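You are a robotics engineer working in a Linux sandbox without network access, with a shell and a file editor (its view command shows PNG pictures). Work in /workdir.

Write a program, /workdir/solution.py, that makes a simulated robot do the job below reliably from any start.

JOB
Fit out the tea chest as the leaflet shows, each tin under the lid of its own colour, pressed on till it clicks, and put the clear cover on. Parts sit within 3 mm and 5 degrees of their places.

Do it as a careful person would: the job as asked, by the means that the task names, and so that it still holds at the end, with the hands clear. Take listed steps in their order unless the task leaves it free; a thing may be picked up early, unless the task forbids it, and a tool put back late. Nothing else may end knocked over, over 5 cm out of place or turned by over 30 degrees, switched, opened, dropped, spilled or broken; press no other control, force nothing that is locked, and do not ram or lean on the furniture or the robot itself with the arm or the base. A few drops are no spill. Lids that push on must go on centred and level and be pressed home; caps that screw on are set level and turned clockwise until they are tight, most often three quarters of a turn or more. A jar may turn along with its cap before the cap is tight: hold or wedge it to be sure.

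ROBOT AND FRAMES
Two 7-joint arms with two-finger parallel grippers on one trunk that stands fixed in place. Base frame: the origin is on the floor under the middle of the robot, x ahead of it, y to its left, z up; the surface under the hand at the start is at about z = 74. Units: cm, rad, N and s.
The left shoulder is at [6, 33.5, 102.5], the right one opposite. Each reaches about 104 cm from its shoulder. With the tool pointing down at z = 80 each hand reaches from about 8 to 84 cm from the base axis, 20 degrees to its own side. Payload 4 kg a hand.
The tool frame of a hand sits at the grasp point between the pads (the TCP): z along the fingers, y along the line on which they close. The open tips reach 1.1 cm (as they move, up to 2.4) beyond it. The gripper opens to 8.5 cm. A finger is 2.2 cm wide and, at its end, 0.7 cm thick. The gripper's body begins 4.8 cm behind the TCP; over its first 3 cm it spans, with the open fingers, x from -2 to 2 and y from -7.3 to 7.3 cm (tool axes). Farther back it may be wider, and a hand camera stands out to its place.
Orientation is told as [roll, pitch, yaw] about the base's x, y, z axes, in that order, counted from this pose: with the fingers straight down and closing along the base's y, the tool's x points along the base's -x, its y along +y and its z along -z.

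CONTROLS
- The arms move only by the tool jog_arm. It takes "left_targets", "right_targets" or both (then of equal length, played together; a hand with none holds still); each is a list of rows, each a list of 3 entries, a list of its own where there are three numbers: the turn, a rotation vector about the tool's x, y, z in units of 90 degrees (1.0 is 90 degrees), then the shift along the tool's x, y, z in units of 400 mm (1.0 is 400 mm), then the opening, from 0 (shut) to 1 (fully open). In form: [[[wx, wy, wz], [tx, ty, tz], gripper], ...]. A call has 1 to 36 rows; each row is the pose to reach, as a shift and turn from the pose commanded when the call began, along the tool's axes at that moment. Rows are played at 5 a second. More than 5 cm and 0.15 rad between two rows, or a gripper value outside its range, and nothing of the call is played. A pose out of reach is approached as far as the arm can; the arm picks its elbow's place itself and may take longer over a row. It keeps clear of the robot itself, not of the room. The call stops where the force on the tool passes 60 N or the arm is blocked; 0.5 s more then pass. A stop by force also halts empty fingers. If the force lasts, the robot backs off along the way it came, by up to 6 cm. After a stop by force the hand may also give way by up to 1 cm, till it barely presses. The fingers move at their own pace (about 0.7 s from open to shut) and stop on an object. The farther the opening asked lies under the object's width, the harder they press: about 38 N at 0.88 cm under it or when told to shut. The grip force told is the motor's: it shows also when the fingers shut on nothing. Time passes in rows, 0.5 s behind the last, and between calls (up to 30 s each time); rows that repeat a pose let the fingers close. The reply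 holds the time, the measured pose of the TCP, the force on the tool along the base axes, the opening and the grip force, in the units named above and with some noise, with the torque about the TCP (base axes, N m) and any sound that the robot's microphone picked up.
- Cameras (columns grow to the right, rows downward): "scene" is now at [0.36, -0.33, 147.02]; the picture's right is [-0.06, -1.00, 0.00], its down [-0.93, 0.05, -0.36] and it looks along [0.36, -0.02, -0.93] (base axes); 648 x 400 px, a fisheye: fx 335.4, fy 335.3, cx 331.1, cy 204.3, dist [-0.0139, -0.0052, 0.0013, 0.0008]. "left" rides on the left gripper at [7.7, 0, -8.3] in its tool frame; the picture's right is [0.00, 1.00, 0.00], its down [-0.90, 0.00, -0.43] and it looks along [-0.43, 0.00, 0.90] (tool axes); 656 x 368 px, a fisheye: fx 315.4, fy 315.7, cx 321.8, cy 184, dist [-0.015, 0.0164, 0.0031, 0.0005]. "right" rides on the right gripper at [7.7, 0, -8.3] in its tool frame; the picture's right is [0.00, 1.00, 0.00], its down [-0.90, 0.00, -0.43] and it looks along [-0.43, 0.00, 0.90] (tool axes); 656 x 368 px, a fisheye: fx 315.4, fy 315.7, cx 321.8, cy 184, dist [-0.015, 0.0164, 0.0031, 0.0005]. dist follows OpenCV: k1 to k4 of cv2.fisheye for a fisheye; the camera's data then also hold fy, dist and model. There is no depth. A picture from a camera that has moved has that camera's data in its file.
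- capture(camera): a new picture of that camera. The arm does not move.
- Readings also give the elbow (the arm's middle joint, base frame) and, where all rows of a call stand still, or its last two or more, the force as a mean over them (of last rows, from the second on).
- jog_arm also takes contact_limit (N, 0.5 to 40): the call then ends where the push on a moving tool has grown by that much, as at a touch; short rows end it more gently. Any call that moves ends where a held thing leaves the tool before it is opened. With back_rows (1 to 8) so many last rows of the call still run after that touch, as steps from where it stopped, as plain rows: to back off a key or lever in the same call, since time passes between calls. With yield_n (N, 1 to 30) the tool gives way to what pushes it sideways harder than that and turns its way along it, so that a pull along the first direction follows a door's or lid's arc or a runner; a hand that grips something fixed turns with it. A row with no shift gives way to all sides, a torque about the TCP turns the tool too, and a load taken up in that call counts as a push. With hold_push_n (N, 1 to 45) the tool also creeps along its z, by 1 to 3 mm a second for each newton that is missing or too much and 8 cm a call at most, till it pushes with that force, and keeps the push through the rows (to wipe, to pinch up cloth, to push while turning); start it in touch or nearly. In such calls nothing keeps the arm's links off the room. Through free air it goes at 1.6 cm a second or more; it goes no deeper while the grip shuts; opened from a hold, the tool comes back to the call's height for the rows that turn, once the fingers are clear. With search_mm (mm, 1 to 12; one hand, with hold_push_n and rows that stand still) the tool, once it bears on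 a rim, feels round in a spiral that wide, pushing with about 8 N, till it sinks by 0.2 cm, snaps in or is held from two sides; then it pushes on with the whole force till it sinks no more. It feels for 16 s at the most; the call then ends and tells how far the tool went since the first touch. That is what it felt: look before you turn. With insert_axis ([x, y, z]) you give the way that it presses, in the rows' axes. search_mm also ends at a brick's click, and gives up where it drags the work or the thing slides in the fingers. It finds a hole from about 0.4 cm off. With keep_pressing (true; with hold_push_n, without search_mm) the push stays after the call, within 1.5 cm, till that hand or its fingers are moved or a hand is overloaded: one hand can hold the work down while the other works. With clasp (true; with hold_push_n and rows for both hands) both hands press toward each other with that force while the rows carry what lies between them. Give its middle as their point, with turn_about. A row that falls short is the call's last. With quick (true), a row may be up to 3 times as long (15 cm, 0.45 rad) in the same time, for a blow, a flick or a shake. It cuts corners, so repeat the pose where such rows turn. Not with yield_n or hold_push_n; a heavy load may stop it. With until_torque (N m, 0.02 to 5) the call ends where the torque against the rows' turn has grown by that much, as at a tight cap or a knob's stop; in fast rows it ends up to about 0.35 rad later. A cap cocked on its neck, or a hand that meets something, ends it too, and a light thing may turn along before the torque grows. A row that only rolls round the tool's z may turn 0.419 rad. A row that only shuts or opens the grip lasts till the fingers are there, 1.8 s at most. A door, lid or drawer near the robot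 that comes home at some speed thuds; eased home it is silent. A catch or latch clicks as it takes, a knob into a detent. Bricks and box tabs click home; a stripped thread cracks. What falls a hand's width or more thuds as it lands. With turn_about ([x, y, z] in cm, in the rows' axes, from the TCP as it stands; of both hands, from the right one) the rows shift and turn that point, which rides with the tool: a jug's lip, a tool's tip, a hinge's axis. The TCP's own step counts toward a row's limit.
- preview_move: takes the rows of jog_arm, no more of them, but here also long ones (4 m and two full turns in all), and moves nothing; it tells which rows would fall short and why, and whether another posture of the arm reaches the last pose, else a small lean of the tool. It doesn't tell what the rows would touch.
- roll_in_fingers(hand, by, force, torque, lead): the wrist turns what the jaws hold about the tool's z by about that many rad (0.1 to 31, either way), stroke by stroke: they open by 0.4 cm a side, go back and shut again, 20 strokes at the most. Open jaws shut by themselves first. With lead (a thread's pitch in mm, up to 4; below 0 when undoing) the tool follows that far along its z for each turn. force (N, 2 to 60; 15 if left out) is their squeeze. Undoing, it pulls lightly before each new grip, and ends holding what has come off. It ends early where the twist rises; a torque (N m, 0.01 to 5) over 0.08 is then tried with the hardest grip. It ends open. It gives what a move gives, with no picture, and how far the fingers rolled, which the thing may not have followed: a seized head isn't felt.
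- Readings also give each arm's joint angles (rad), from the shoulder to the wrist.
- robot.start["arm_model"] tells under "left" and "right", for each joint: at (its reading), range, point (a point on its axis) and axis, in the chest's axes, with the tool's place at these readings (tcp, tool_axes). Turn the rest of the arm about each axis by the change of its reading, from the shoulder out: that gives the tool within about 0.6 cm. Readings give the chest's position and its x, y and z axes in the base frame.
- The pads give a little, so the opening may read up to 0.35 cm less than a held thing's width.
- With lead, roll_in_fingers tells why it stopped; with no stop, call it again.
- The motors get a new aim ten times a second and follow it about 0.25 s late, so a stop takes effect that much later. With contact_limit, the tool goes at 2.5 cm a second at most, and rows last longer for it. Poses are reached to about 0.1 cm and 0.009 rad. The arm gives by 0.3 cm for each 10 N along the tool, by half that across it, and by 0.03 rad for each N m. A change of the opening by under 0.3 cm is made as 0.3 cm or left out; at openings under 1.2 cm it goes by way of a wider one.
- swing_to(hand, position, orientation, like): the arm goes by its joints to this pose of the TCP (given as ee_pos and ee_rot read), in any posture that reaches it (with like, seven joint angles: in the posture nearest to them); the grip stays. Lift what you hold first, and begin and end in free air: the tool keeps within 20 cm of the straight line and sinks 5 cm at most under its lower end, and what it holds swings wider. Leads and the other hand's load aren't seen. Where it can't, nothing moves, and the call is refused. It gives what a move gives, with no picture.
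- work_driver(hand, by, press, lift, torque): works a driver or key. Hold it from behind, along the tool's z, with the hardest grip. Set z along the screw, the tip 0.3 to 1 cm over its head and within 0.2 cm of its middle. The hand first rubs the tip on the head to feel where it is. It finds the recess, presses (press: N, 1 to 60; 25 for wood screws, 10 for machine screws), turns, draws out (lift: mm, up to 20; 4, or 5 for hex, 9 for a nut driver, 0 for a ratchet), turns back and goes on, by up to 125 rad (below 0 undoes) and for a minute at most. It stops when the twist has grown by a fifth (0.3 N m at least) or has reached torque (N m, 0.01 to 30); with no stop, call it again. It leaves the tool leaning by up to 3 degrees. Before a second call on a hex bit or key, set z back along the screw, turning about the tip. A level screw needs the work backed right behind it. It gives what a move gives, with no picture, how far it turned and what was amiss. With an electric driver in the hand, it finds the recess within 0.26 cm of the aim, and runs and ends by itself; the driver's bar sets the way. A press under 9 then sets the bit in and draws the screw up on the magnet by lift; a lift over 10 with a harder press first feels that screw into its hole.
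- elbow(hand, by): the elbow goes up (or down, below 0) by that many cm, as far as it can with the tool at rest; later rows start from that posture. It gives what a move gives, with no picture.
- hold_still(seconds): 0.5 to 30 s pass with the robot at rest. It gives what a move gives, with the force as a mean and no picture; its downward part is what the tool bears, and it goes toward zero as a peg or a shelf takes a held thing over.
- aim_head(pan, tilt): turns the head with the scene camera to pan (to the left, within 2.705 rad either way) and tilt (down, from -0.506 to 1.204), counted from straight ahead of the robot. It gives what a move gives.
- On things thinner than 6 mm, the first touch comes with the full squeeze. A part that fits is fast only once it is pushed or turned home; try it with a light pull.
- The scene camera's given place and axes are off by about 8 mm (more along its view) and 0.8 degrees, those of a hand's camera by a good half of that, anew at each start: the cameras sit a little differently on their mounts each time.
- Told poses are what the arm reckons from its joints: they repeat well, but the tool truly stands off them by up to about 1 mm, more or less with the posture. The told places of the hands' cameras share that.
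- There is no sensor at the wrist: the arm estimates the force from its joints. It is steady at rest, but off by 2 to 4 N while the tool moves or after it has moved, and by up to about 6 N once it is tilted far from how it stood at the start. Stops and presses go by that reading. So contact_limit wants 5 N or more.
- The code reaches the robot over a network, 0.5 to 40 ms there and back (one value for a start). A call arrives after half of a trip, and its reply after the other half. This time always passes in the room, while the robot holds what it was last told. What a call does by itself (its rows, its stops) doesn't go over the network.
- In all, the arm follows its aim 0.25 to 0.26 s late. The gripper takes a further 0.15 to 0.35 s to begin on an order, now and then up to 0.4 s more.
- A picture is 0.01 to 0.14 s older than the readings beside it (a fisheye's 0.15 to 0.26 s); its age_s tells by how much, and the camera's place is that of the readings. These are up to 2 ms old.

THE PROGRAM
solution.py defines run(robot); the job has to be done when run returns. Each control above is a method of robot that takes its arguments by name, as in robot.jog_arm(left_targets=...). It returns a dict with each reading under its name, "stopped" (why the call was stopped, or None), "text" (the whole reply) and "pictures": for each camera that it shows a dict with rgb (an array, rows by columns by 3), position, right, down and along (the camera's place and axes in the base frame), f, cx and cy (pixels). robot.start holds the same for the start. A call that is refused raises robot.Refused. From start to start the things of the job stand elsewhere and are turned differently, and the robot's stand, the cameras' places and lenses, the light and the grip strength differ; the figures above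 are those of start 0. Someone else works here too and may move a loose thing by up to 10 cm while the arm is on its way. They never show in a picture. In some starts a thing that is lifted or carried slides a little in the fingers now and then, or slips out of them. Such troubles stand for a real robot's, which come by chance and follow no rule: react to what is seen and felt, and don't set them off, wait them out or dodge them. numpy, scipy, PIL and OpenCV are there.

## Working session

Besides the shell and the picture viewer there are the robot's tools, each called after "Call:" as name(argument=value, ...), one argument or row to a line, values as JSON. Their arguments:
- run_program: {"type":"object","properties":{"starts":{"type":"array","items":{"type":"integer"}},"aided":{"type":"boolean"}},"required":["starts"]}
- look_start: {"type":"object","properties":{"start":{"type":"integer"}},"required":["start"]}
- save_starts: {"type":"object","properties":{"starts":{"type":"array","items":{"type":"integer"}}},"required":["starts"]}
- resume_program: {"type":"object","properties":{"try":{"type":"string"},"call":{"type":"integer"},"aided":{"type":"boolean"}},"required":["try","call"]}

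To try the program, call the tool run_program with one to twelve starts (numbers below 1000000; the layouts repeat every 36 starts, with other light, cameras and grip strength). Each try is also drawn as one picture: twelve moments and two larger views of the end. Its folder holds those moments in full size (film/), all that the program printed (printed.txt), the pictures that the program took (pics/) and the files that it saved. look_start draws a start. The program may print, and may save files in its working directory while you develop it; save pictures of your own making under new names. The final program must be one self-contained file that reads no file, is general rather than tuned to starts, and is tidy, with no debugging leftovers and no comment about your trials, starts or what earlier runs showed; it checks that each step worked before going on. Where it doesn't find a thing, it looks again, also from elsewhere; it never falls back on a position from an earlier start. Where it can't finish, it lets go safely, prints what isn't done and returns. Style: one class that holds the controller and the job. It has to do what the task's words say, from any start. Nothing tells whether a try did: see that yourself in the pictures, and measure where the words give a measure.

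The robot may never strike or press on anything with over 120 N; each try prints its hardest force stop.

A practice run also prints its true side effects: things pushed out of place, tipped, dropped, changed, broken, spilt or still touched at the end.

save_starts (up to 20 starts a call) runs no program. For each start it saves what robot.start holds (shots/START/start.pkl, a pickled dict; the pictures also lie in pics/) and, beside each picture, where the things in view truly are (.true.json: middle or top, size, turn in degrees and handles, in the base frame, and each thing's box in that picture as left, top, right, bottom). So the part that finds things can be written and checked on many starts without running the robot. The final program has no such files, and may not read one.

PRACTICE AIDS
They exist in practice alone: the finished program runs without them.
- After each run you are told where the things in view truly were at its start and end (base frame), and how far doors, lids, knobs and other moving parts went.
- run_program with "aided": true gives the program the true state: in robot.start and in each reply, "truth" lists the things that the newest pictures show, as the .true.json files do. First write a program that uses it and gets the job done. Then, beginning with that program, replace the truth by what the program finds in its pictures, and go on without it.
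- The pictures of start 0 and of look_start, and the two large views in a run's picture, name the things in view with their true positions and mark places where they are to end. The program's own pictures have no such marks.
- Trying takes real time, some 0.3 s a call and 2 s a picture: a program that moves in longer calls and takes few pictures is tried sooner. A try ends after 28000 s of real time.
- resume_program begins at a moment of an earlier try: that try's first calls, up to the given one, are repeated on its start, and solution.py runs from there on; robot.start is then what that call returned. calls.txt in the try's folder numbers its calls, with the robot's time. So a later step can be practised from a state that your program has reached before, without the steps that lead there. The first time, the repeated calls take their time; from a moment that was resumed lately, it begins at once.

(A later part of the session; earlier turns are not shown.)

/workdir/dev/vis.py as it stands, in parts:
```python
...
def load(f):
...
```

View /workdir/start0/pics/000_scene.png

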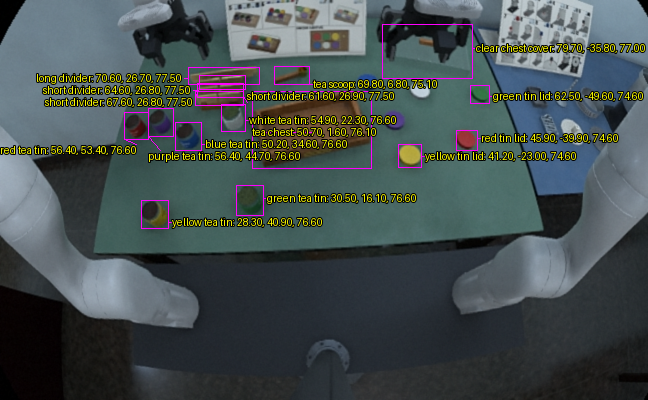

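View /workdir/runs/010_start0/film.png

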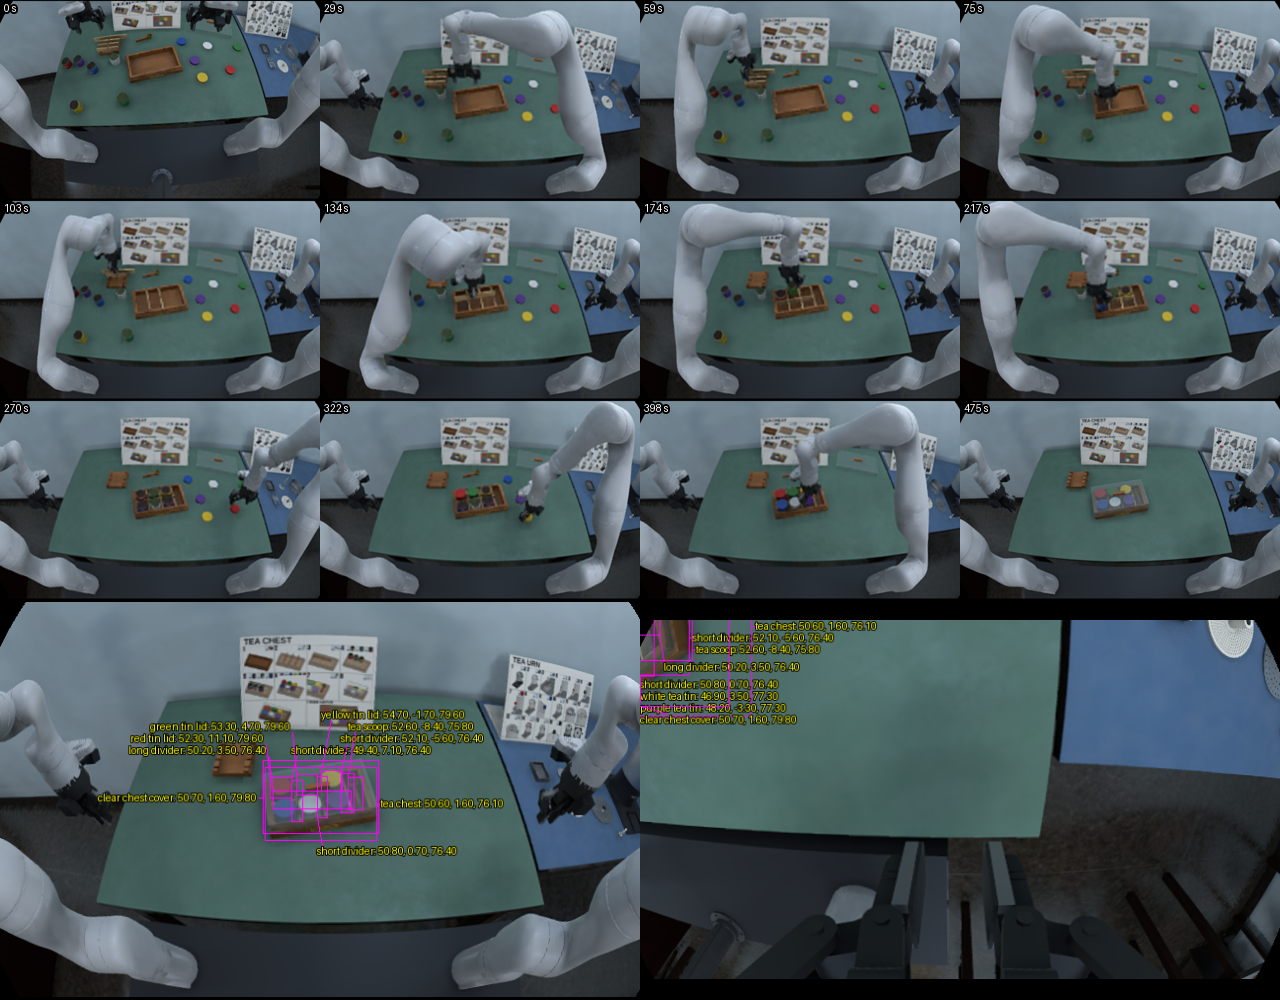

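```bash
cd /workdir && cut -c1-200 runs/009_start0/log.txt | sed -n 45,130p; ls runs/010_start0/pics | tail -20
```

```text
  [23] t51 calibrate>travel 15  L [53.79 -4.13 89.53] [0.004, 0.002, -3.005] F[-0.9, -0.1, 1.2] w8.52 g0.0
  [24] look left (calibrate)
  [25] t55 calibrate>travel 15  L [44.56  2.98 89.49] [0.002, 0.0, -1.454] F[0.0, -1.3, 0.7] w8.52 g0.1
  [26] look left (calibrate)
    search chest 0.78 (50.76 2.24 74.00 | 101.2 0.0 0.0) err[0.06 0.64 0.  ] 0.2deg
    fit chest 0.54 (51.62 1.78 74.00 | 100.6 0.0 0.0) err[0.92 0.18 0.  ] -0.4deg
    fit chest 0.66 (51.70 1.81 74.00 | 101.0 0.0 0.0) err[1.   0.21 0.  ] 0.0deg
    fit chest 0.87 (50.68 1.57 74.00 | 101.2 0.0 0.0) err[-0.02 -0.03  0.  ] 0.2deg shift (-0.48 0.30 0.62 | -0.2 -0.5 -0.1)
    fit chest 0.95 (50.68 1.57 74.00 | 101.2 0.0 0.0) err[-0.02 -0.03  0.  ] 0.2deg shift (-0.02 0.10 -0.00 | 0.1 0.1 0.2)
=== short divider (call 26)
    plan short divider left cost 5.1 pick (60.78 27.47 80.14 | -91.4 0.0 0.0)
  [27] t59 pick>travel 12  L [60.8  27.48 86.61] [-0.004, 0.002, -1.59] F[-1.0, 0.1, 0.4] w8.52 g0.1
  [28] look left (pick)
    search rack 0.87 (66.08 26.60 74.00 | -91.2 0.0 0.0)
    fit short divider 1.00 (61.59 27.05 75.80 | -91.2 0.0 0.0) err[-0.01  0.15  0.  ] -0.2deg
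    fit short divider 1.00 (61.59 27.05 75.80 | -91.2 0.0 0.0) err[-0.01  0.15  0.  ] -0.2deg
    plan short divider left cost 5.0 pick (61.59 27.05 80.14 | -91.2 0.0 0.0)
  [29] t61 pick>move 4  L [61.58 27.04 82.77] [-0.004, 0.004, -1.595] F[-0.8, 0.3, 0.3] w1.88 g0.0
  [30] t63 pick>move 6 {'contact_limit': 10} L [61.65 27.   80.15] [-0.004, 0.002, -1.595] F[-1.4, 0.2, 2.0] w1.88 g0.0
  [31] t64 pick>set_opening 2  L [61.65 27.   80.15] [-0.004, 0.002, -1.595] F[-1.6, 0.1, 1.8] w0.48 g35.7
  [32] t65 pick>move 3  L [61.63 27.03 82.12] [-0.002, 0.004, -1.595] F[-1.2, -0.2, -0.6] w0.48 g35.5
  [33] t69 place>travel 17  L [49.58  6.99 85.08] [0.004, -0.003, -2.944] F[-0.5, -0.2, 0.9] w0.48 g35.6
  [34] look left (place)
    fit short divider 1.00 (49.62 6.93 80.73 | -168.7 -0.2 0.2) err[ 0.12 -0.06  0.03] 0.3deg
    fit chest 0.98 (50.63 1.54 74.00 | -78.8 0.0 0.0) err[-0.07 -0.06  0.  ] 0.2deg
    fit chest 0.97 (50.63 1.54 74.00 | -78.8 0.0 0.0) err[-0.07 -0.06  0.  ] 0.2deg
  [35] t70 place>move 4  L [49.45  7.09 83.03] [0.004, -0.003, -2.944] F[-1.2, 0.5, 0.4] w0.48 g35.7
  [36] t74 place>move 11 {'contact_limit': 8} L [49.53  7.06 79.05] [0.002, -0.002, -2.943] F[0.3, 0.2, 1.8] w0.48 g35.2  !! stopped in row 11 (left hand): the force on the tool changed by as much as 
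  [37] t75 release>set_opening 2  L [49.53  7.06 79.05] [0.002, -0.002, -2.943] F[-0.5, 0.5, 1.0] w1.48 g0.2
  [38] t76 release>move 3  L [49.46  7.   82.59] [0.002, 0.0, -2.944] F[-0.8, 0.1, -1.1] w1.48 g0.0
=== short divider (call 38)
    plan short divider left cost 5.1 pick (64.58 26.63 80.14 | -91.2 0.0 0.0)
  [39] t80 pick>travel 14  L [64.54 26.61 86.65] [0.002, 0.0, -1.597] F[-1.0, -1.0, 0.3] w8.52 g0.1
  [40] look left (pick)
    search rack 0.90 (66.20 26.64 74.00 | -90.0 0.0 0.0)
    fit short divider 1.00 (64.59 26.92 75.80 | -91.2 0.0 0.0) err[-0.01  0.12  0.  ] -0.2deg
    fit short divider 1.00 (64.59 26.88 75.80 | -91.2 0.0 0.0) err[-0.01  0.08  0.  ] -0.2deg
    plan short divider left cost 4.5 pick (64.59 26.88 80.14 | -91.2 0.0 0.0)
  [41] t82 pick>move 4  L [64.65 26.83 82.84] [-0.002, 0.002, -1.59] F[-0.8, 0.0, 1.1] w1.88 g0.0
  [42] t84 pick>move 6 {'contact_limit': 10} L [64.51 26.88 80.16] [-0.002, 0.0, -1.59] F[-0.7, -0.9, 1.0] w1.88 g0.1
  [43] t85 pick>set_opening 2  L [64.6  26.85 80.22] [-0.002, 0.0, -1.59] F[-1.6, -0.4, 0.7] w0.48 g35.7
  [44] t86 pick>move 3  L [64.63 26.87 82.18] [-0.002, 0.002, -1.59] F[-1.1, 0.4, -1.0] w0.48 g35.9
  [45] t90 place>travel 17  L [50.77  0.59 85.1 ] [-0.002, 0.003, -2.945] F[-1.3, 0.1, 0.8] w0.48 g35.4
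  [46] look left (place)
    fit short divider 1.00 (50.81 0.57 80.68 | -168.9 0.2 -0.1) err[ 0.01 -0.04 -0.02] 0.1deg
    fit chest 0.95 (50.59 1.55 74.00 | -78.8 0.0 0.0) err[-0.01 -0.05  0.  ] 0.2deg
    fit chest 0.96 (50.59 1.55 74.00 | -78.8 0.0 0.0) err[-0.01 -0.05  0.  ] 0.2deg
  [47] t91 place>move 4  L [50.67  0.68 83.12] [-0.002, 0.003, -2.945] F[-0.5, 0.4, 0.9] w0.48 g34.7
  [48] t94 place>move 11 {'contact_limit': 8} L [50.74  0.66 79.07] [-0.002, 0.003, -2.943] F[0.0, 0.3, 6.4] w0.48 g35.7
  [49] t96 release>set_opening 2  L [50.73  0.66 79.07] [-0.002, 0.003, -2.945] F[0.9, -0.8, 0.7] w1.48 g0.1
  [50] t97 release>move 3  L [50.73  0.69 82.28] [-0.002, 0.003, -2.943] F[-0.7, -1.0, 0.2] w1.48 g0.1
=== short divider (call 50)
    plan short divider left cost 5.2 pick (67.70 26.64 80.14 | -90.0 0.0 0.0)
  [51] t101 pick>travel 15  L [67.7  26.6  86.69] [0.004, 0.003, -1.572] F[-0.5, -0.2, 0.6] w8.52 g0.0
  [52] look left (pick)
    search rack 0.92 (66.24 26.88 74.00 | -91.3 0.0 0.0)
    fit short divider 1.00 (67.60 26.83 75.80 | -91.3 0.0 0.0) err[0.   0.03 0.  ] -0.3deg
    fit short divider 1.00 (67.59 26.83 75.80 | -91.4 0.0 0.0) err[-0.01  0.03  0.  ] -0.4deg
    plan short divider left cost 4.2 pick (67.59 26.83 80.14 | -91.4 0.0 0.0)
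  [53] t103 pick>move 4  L [67.64 26.76 82.84] [0.0, 0.003, -1.597] F[-0.8, 0.1, 1.5] w1.92 g0.0
  [54] t105 pick>move 6 {'contact_limit': 10} L [67.6  26.77 80.18] [-0.002, 0.003, -1.597] F[-1.0, 0.3, 0.4] w1.92 g0.1
  [55] t106 pick>set_opening 2  L [67.59 26.77 80.17] [-0.002, 0.003, -1.597] F[-1.4, 0.2, 0.6] w0.48 g36.1
  [56] t107 pick>move 3  L [67.56 26.8  82.21] [0.0, 0.003, -1.597] F[-0.5, -1.0, -0.2] w0.48 g35.7
  [57] t111 place>travel 18  L [51.89 -5.8  85.07] [-0.005, -0.002, -2.948] F[0.3, -1.6, 0.9] w0.48 g35.5
  [58] look left (place)
    fit short divider 1.00 (51.93 -5.81 80.70 | -169.0 -0.1 -0.3) err[ 0.03 -0.02  0.  ] 0.0deg truetilt 1
    fit chest 0.96 (50.60 1.52 74.00 | -78.7 0.0 0.0) err[ 0.   -0.08  0.  ] 0.3deg
    fit chest 0.96 (50.60 1.52 74.00 | -78.7 0.0 0.0) err[ 0.   -0.08  0.  ] 0.3deg
  [59] t113 place>move 4  L [51.89 -5.71 83.06] [-0.005, -0.002, -2.948] F[-1.4, -1.4, -0.3] w0.48 g35.7
  [60] t116 place>move 11 {'contact_limit': 8} L [51.96 -5.73 79.05] [-0.005, 0.004, -2.946] F[0.0, 1.1, 1.4] w0.48 g35.3  !! stopped in row 11 (left hand): the force on the tool changed by as much as
  [61] t117 release>set_opening 2  L [51.93 -5.73 79.03] [-0.005, 0.004, -2.946] F[-0.4, 0.5, 0.1] w1.48 g0.0
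  [62] t118 release>move 3  L [51.93 -5.73 82.58] [-0.004, 0.004, -2.946] F[-1.1, -0.2, -0.6] w1.48 g0.1
=== long divider (call 62)
    plan long divider left cost 1.2 pick (70.78 28.73 80.14 | -91.3 0.0 0.0)
  [63] t122 pick>travel 16  L [70.7  28.76 86.5 ] [-0.001, -0.005, -1.597] F[-1.9, 0.2, 0.0] w8.52 g0.1
  [64] look left (pick)
    search rack 0.92 (65.92 26.16 74.00 | -91.3 0.0 0.0)
    fit long divider 0.96 (70.56 26.59 75.80 | -91.3 0.0 0.0) err[-0.04 -0.11  0.  ] -0.3deg
    fit long divider 0.96 (70.56 26.58 75.80 | -91.4 0.0 0.0) err[-0.04 -0.12  0.  ] -0.4deg
    plan long divider left cost 1.9 pick (70.60 28.29 80.13 | -91.4 5.7 0.0)
  [65] t124 pick>move 4  L [70.52 28.31 82.82] [-0.003, 0.098, -1.593] F[-0.4, 0.0, 0.4] w1.88 g0.1
  [66] t126 pick>move 6 {'contact_limit': 10} L [70.57 28.33 79.98] [-0.003, 0.098, -1.593] F[-1.6, 0.1, 1.4] w1.88 g0.0
  [67] t128 pick>set_opening 2  L [70.56 28.33 79.97] [-0.003, 0.098, -1.593] F[-1.4, 0.2, 1.2] w0.48 g34.9
  [68] t129 pick>move 3  L [70.57 28.26 81.99] [-0.003, 0.098, -1.593] F[0.0, 0.5, -0.4] w0.48 g35.1
  [69] t132 place>travel 16  L [49.89  5.05 84.83] [-0.005, 0.096, -1.373] F[0.6, -1.0, 1.1] w0.48 g35.0
  [70] look left (place)
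258_right.json
258_right.png
277_right.json
277_right.png
281_left.json
281_left.png
287_left.json
287_left.png
293_left.json
293_left.png
297_left.json
297_left.png
301_right.json
301_right.png
307_right.json
307_right.png
313_right.json
313_right.png
319_right.json
319_right.png
```

```bash
cd /workdir && ls shots/0 shots/0/pics | head -20; python3 - <<'E'
import json,glob,numpy as np
for i in range(12):
    T={}
    for f in glob.glob(f'shots/{i}/pics/*.true.json'):
        d=json.load(open(f)); d=d if isinstance(d,list) else d.get('things',d)
        for t in d: T[(t['name'],tuple(t['centre']))]=t
    T=list(T.values())
    g=lambda n:[t for t in T if t['name']==n]
    s=f'{i}: '
    L=g('long divider'); S=g('short divider')
    if L and S:
        d=np.array(L[0]['centre'][:2])-np.mean([x['centre'][:2] for x in S],0); ry=np.degrees(np.arctan2(d[1],d[0]))-90
        s+=f"rack {L[0]['centre'][:2]} yaw {ry:.0f} long {L[0]['yaw']} shorts {[x['yaw'] for x in S]} "
    for n in ('tea chest','tea scoop','clear chest cover'):
        for t in g(n): s+=f"| {n.split()[-1]} {t['centre'][:2]} {t['yaw']} "
    tins=np.array([t['centre'][:2] for t in T if 'tea tin' in t['name']]); lids=np.array([t['centre'][:2] for t in T if 'lid' in t['name']])
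    s+=f"| tins {tins.min(0)} {tins.max(0)} lids {lids.min(0)} {lids.max(0)}"
    print(s)
print(T[0])
E
grep -E "pick>set_opening" runs/009_start0/log.txt | awk '{print $(NF-1),$NF}' | tr '\n' ' '; grep -B1 -A1 snap runs/009_start0/log.txt | cut -c1-170 | head -24
```

```text
shots/0:
pics
start.pkl

shots/0/pics:
000_left.json
000_left.png
000_left.true.json
000_right.json
000_right.png
000_right.true.json
000_scene.json
000_scene.png
000_scene.true.json
0: rack [70.6, 26.7] yaw -91 long -91.0 shorts [-91.0, -91.0, -91.0] | chest [50.7, 1.6] -79.0 | scoop [69.8, 6.8] -161.0 | cover [79.7, -35.8] 78.0 | tins [28.3 16.1] [56.4 53.4] lids [ 41.2 -49.6] [ 62.5 -23. ]
1: rack [80.4, 27.1] yaw -90 long -91.0 shorts [-91.0, -91.0, -91.0] | chest [45.4, -6.9] 16.0 | scoop [71.7, -5.6] 114.0 | cover [83.3, -39.6] -110.0 | tins [36.4  5.8] [77.3 37.8] lids [ 54.8 -46.4] [ 62.5 -26.4]
2: rack [68.9, 35.3] yaw -90 long -90.0 shorts [-90.0, -90.0, -90.0] | chest [56.7, 1.7] -91.0 | scoop [61.4, -18.1] 47.0 | cover [79.6, -40.1] 153.0 | tins [32.3  2. ] [74.  39.3] lids [ 39.7 -41.4] [ 49.5 -18.5]
3: rack [73.0, 31.8] yaw -90 long -90.0 shorts [-90.0, -90.0, -90.0] | chest [58.0, 3.4] -95.0 | scoop [72.3, -3.2] -4.0 | cover [74.4, -35.7] 93.0 | tins [28.4  7.6] [57.3 52.6] lids [ 36.6 -33.8] [58.8 -3.6]
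4: rack [80.1, 22.7] yaw -91 long -90.0 shorts [-90.0, -90.0, -90.0] | chest [62.5, -3.0] -90.0 | scoop [53.4, -26.6] -10.0 | cover [84.4, -40.9] -18.0 | tins [40.3  5.1] [63.9 47.5] lids [ 42.6 -48.5] [59.6 -3.8]
5: rack [75.0, 32.0] yaw -90 long -90.0 shorts [-90.0, -90.0, -90.0] | chest [57.5, 2.0] -90.0 | scoop [70.8, 2.3] -26.0 | cover [80.1, -40.3] -2.0 | tins [40.7 14.6] [84.8 51.5] lids [ 44.1 -46.5] [58.   1.9]
6: rack [75.2, 25.8] yaw -87 long -87.0 shorts [-87.0, -87.0, -87.0] | chest [57.4, 2.1] -86.0 | scoop [83.3, 38.5] 88.0 | cover [78.9, -35.1] -40.0 | tins [38.2 -1. ] [72.4 44.4] lids [ 29.8 -46.5] [ 51.5 -22.3]
7: rack [72.2, 33.6] yaw -95 long -95.0 shorts [-95.0, -95.0, -95.0] | chest [48.6, 3.4] 174.0 | scoop [70.1, 11.3] -22.0 | cover [81.0, -25.0] 12.0 | tins [38.1 19.9] [88.5 51.2] lids [ 52.2 -40.9] [ 61.3 -22.7]
8: rack [70.3, 30.7] yaw -116 long -117.0 shorts [-117.0, -117.0, -117.0] | chest [57.5, 2.0] -90.0 | scoop [72.4, 10.5] -40.0 | cover [76.5, -34.6] -122.0 | tins [33.5 -1.4] [81.7 49. ] lids [ 38.7 -42.3] [ 47.9 -24. ]
9: rack [80.0, 32.0] yaw -90 long -90.0 shorts [-90.0, -90.0, -90.0] | chest [61.9, 0.4] -92.0 | scoop [77.0, 8.9] 74.0 | cover [86.4, -36.3] -137.0 | tins [41.7 -2.5] [71.7 50.9] lids [ 53.1 -42. ] [ 75.9 -13.3]
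10: rack [79.7, 25.5] yaw -97 long -96.0 shorts [-96.0, -96.0, -96.0] | chest [40.8, -3.4] 178.0 | scoop [67.0, 0.0] 117.0 | cover [83.3, -32.7] 7.0 | tins [41.9 11.4] [72.3 36.5] lids [ 38.5 -33.8] [ 62.2 -20.4]
11: rack [64.5, 17.5] yaw -112 long -112.0 shorts [-112.0, -112.0, -112.0] | chest [44.1, -11.8] -179.0 | scoop [68.7, -1.1] 12.0 | cover [79.5, -47.1] -106.0 | tins [37.4  3.8] [73.9 40.7] lids [ 35.1 -43.2] [ 71.  -16.5]
{'name': 'tea chest', 'centre': [44.1, -11.8, 76.1], 'size': [27.3, 16.1, 4.2], 'yaw': -179.0, 'tilt': 0, 'foot_top_z': [74.0, 78.2], 'box': [-17, -80, 193, 181]}
w0.48 g35.7 w0.48 g35.7 w0.48 g36.1 w0.48 g34.9 w4.88 g31.6 w4.84 g31.4 w4.84 g30.8 w4.88 g30.4 w4.88 g31.5 w4.88 g31.6 w5.52 g33.6 w5.52 g33.8 w5.52 g35.0 w5.52 g33.6 w5.48 g33.4 w5.52 g35.3 w1.2 g31.6   [157] t284 place>move 5 {'contact_limit': 8} R [52.24 11.08 81.38] [0.0, 0.005, -2.161] F[-2.1, -1.3, 5.4] w5.52 g33.8
  [158] t286 install>place 8 {'hold_push_n': 28} R [52.35 11.2  81.22] [0.002, 0.016, -2.161] F[-7.2, -6.3, 27.5] w5.52 g34.2  !! heard: snap
  [159] t288 release>set_opening 2  R [52.33 11.15 81.24] [0.002, 0.018, -2.161] F[-0.4, 0.5, -0.4] w6.52 g0.1
--
  [170] t309 place>move 5 {'contact_limit': 8} R [53.3   4.68 81.29] [-0.002, 0.003, -2.157] F[-0.4, 0.6, 0.4] w5.52 g33.8  !! stopped in row 5 (right hand): the force on
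  [171] t312 install>place 8 {'hold_push_n': 28} R [53.41  4.82 81.08] [0.002, 0.014, -2.156] F[-5.9, -4.8, 26.2] w5.52 g34.3  !! heard: snap
  [172] t314 release>set_opening 2  R [53.39  4.78 81.11] [0.002, 0.014, -2.156] F[0.4, 1.1, -1.0] w6.52 g0.2
--
  [183] t332 place>move 5 {'contact_limit': 8} R [54.5  -1.9  81.36] [0.003, 0.004, -2.162] F[0.0, 0.8, 0.8] w5.52 g34.6  !! stopped in row 5 (right hand): the force on t
  [184] t334 install>place 8 {'hold_push_n': 28} R [54.64 -1.84 81.14] [0.007, 0.014, -2.162] F[-7.0, -4.8, 27.6] w5.52 g35.5  !! heard: snap
  [185] t336 release>set_opening 2  R [54.7  -1.82 81.09] [0.009, 0.012, -2.163] F[0.5, 0.5, 0.1] w6.52 g0.1
--
  [196] t353 place>move 5 {'contact_limit': 8} R [45.66  9.69 81.28] [0.001, -0.004, -2.152] F[0.7, 0.5, 1.3] w5.52 g34.1  !! stopped in row 5 (right hand): the force on 
  [197] t355 install>place 8 {'hold_push_n': 28} R [45.71  9.78 81.11] [0.002, 0.005, -2.15] F[-5.3, -6.2, 28.6] w5.52 g34.6  !! heard: snap
  [198] t357 release>set_opening 2  R [45.69  9.73 81.14] [0.002, 0.005, -2.15] F[1.2, 0.6, 0.2] w6.52 g0.2
--
  [209] t376 place>move 5 {'contact_limit': 8} R [46.84  3.37 81.3 ] [0.002, -0.003, -2.154] F[0.2, 1.0, 1.6] w5.48 g33.1  !! stopped in row 5 (right hand): the force on 
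  [210] t378 install>place 8 {'hold_push_n': 28} R [46.99  3.47 81.06] [0.009, 0.005, -2.154] F[-5.0, -5.4, 27.0] w5.48 g33.6  !! heard: snap
  [211] t380 release>set_opening 2  R [47.03  3.5  81.03] [0.009, 0.005, -2.154] F[0.0, 1.8, -1.3] w6.52 g0.1
--
  [222] t396 place>move 5 {'contact_limit': 8} R [48.15 -3.06 81.34] [0.002, -0.005, -2.157] F[0.3, 0.2, 0.7] w5.52 g35.5  !! stopped in row 5 (right hand): the force on 
  [223] t398 install>place 8 {'hold_push_n': 28} R [48.27 -2.97 81.17] [0.004, 0.003, -2.157] F[-4.8, -4.2, 26.4] w5.52 g35.4  !! heard: snap
  [224] t400 release>set_opening 2  R [48.3  -2.97 81.17] [0.004, 0.003, -2.157] F[-0.2, 0.2, -0.7] w6.52 g0.1
```

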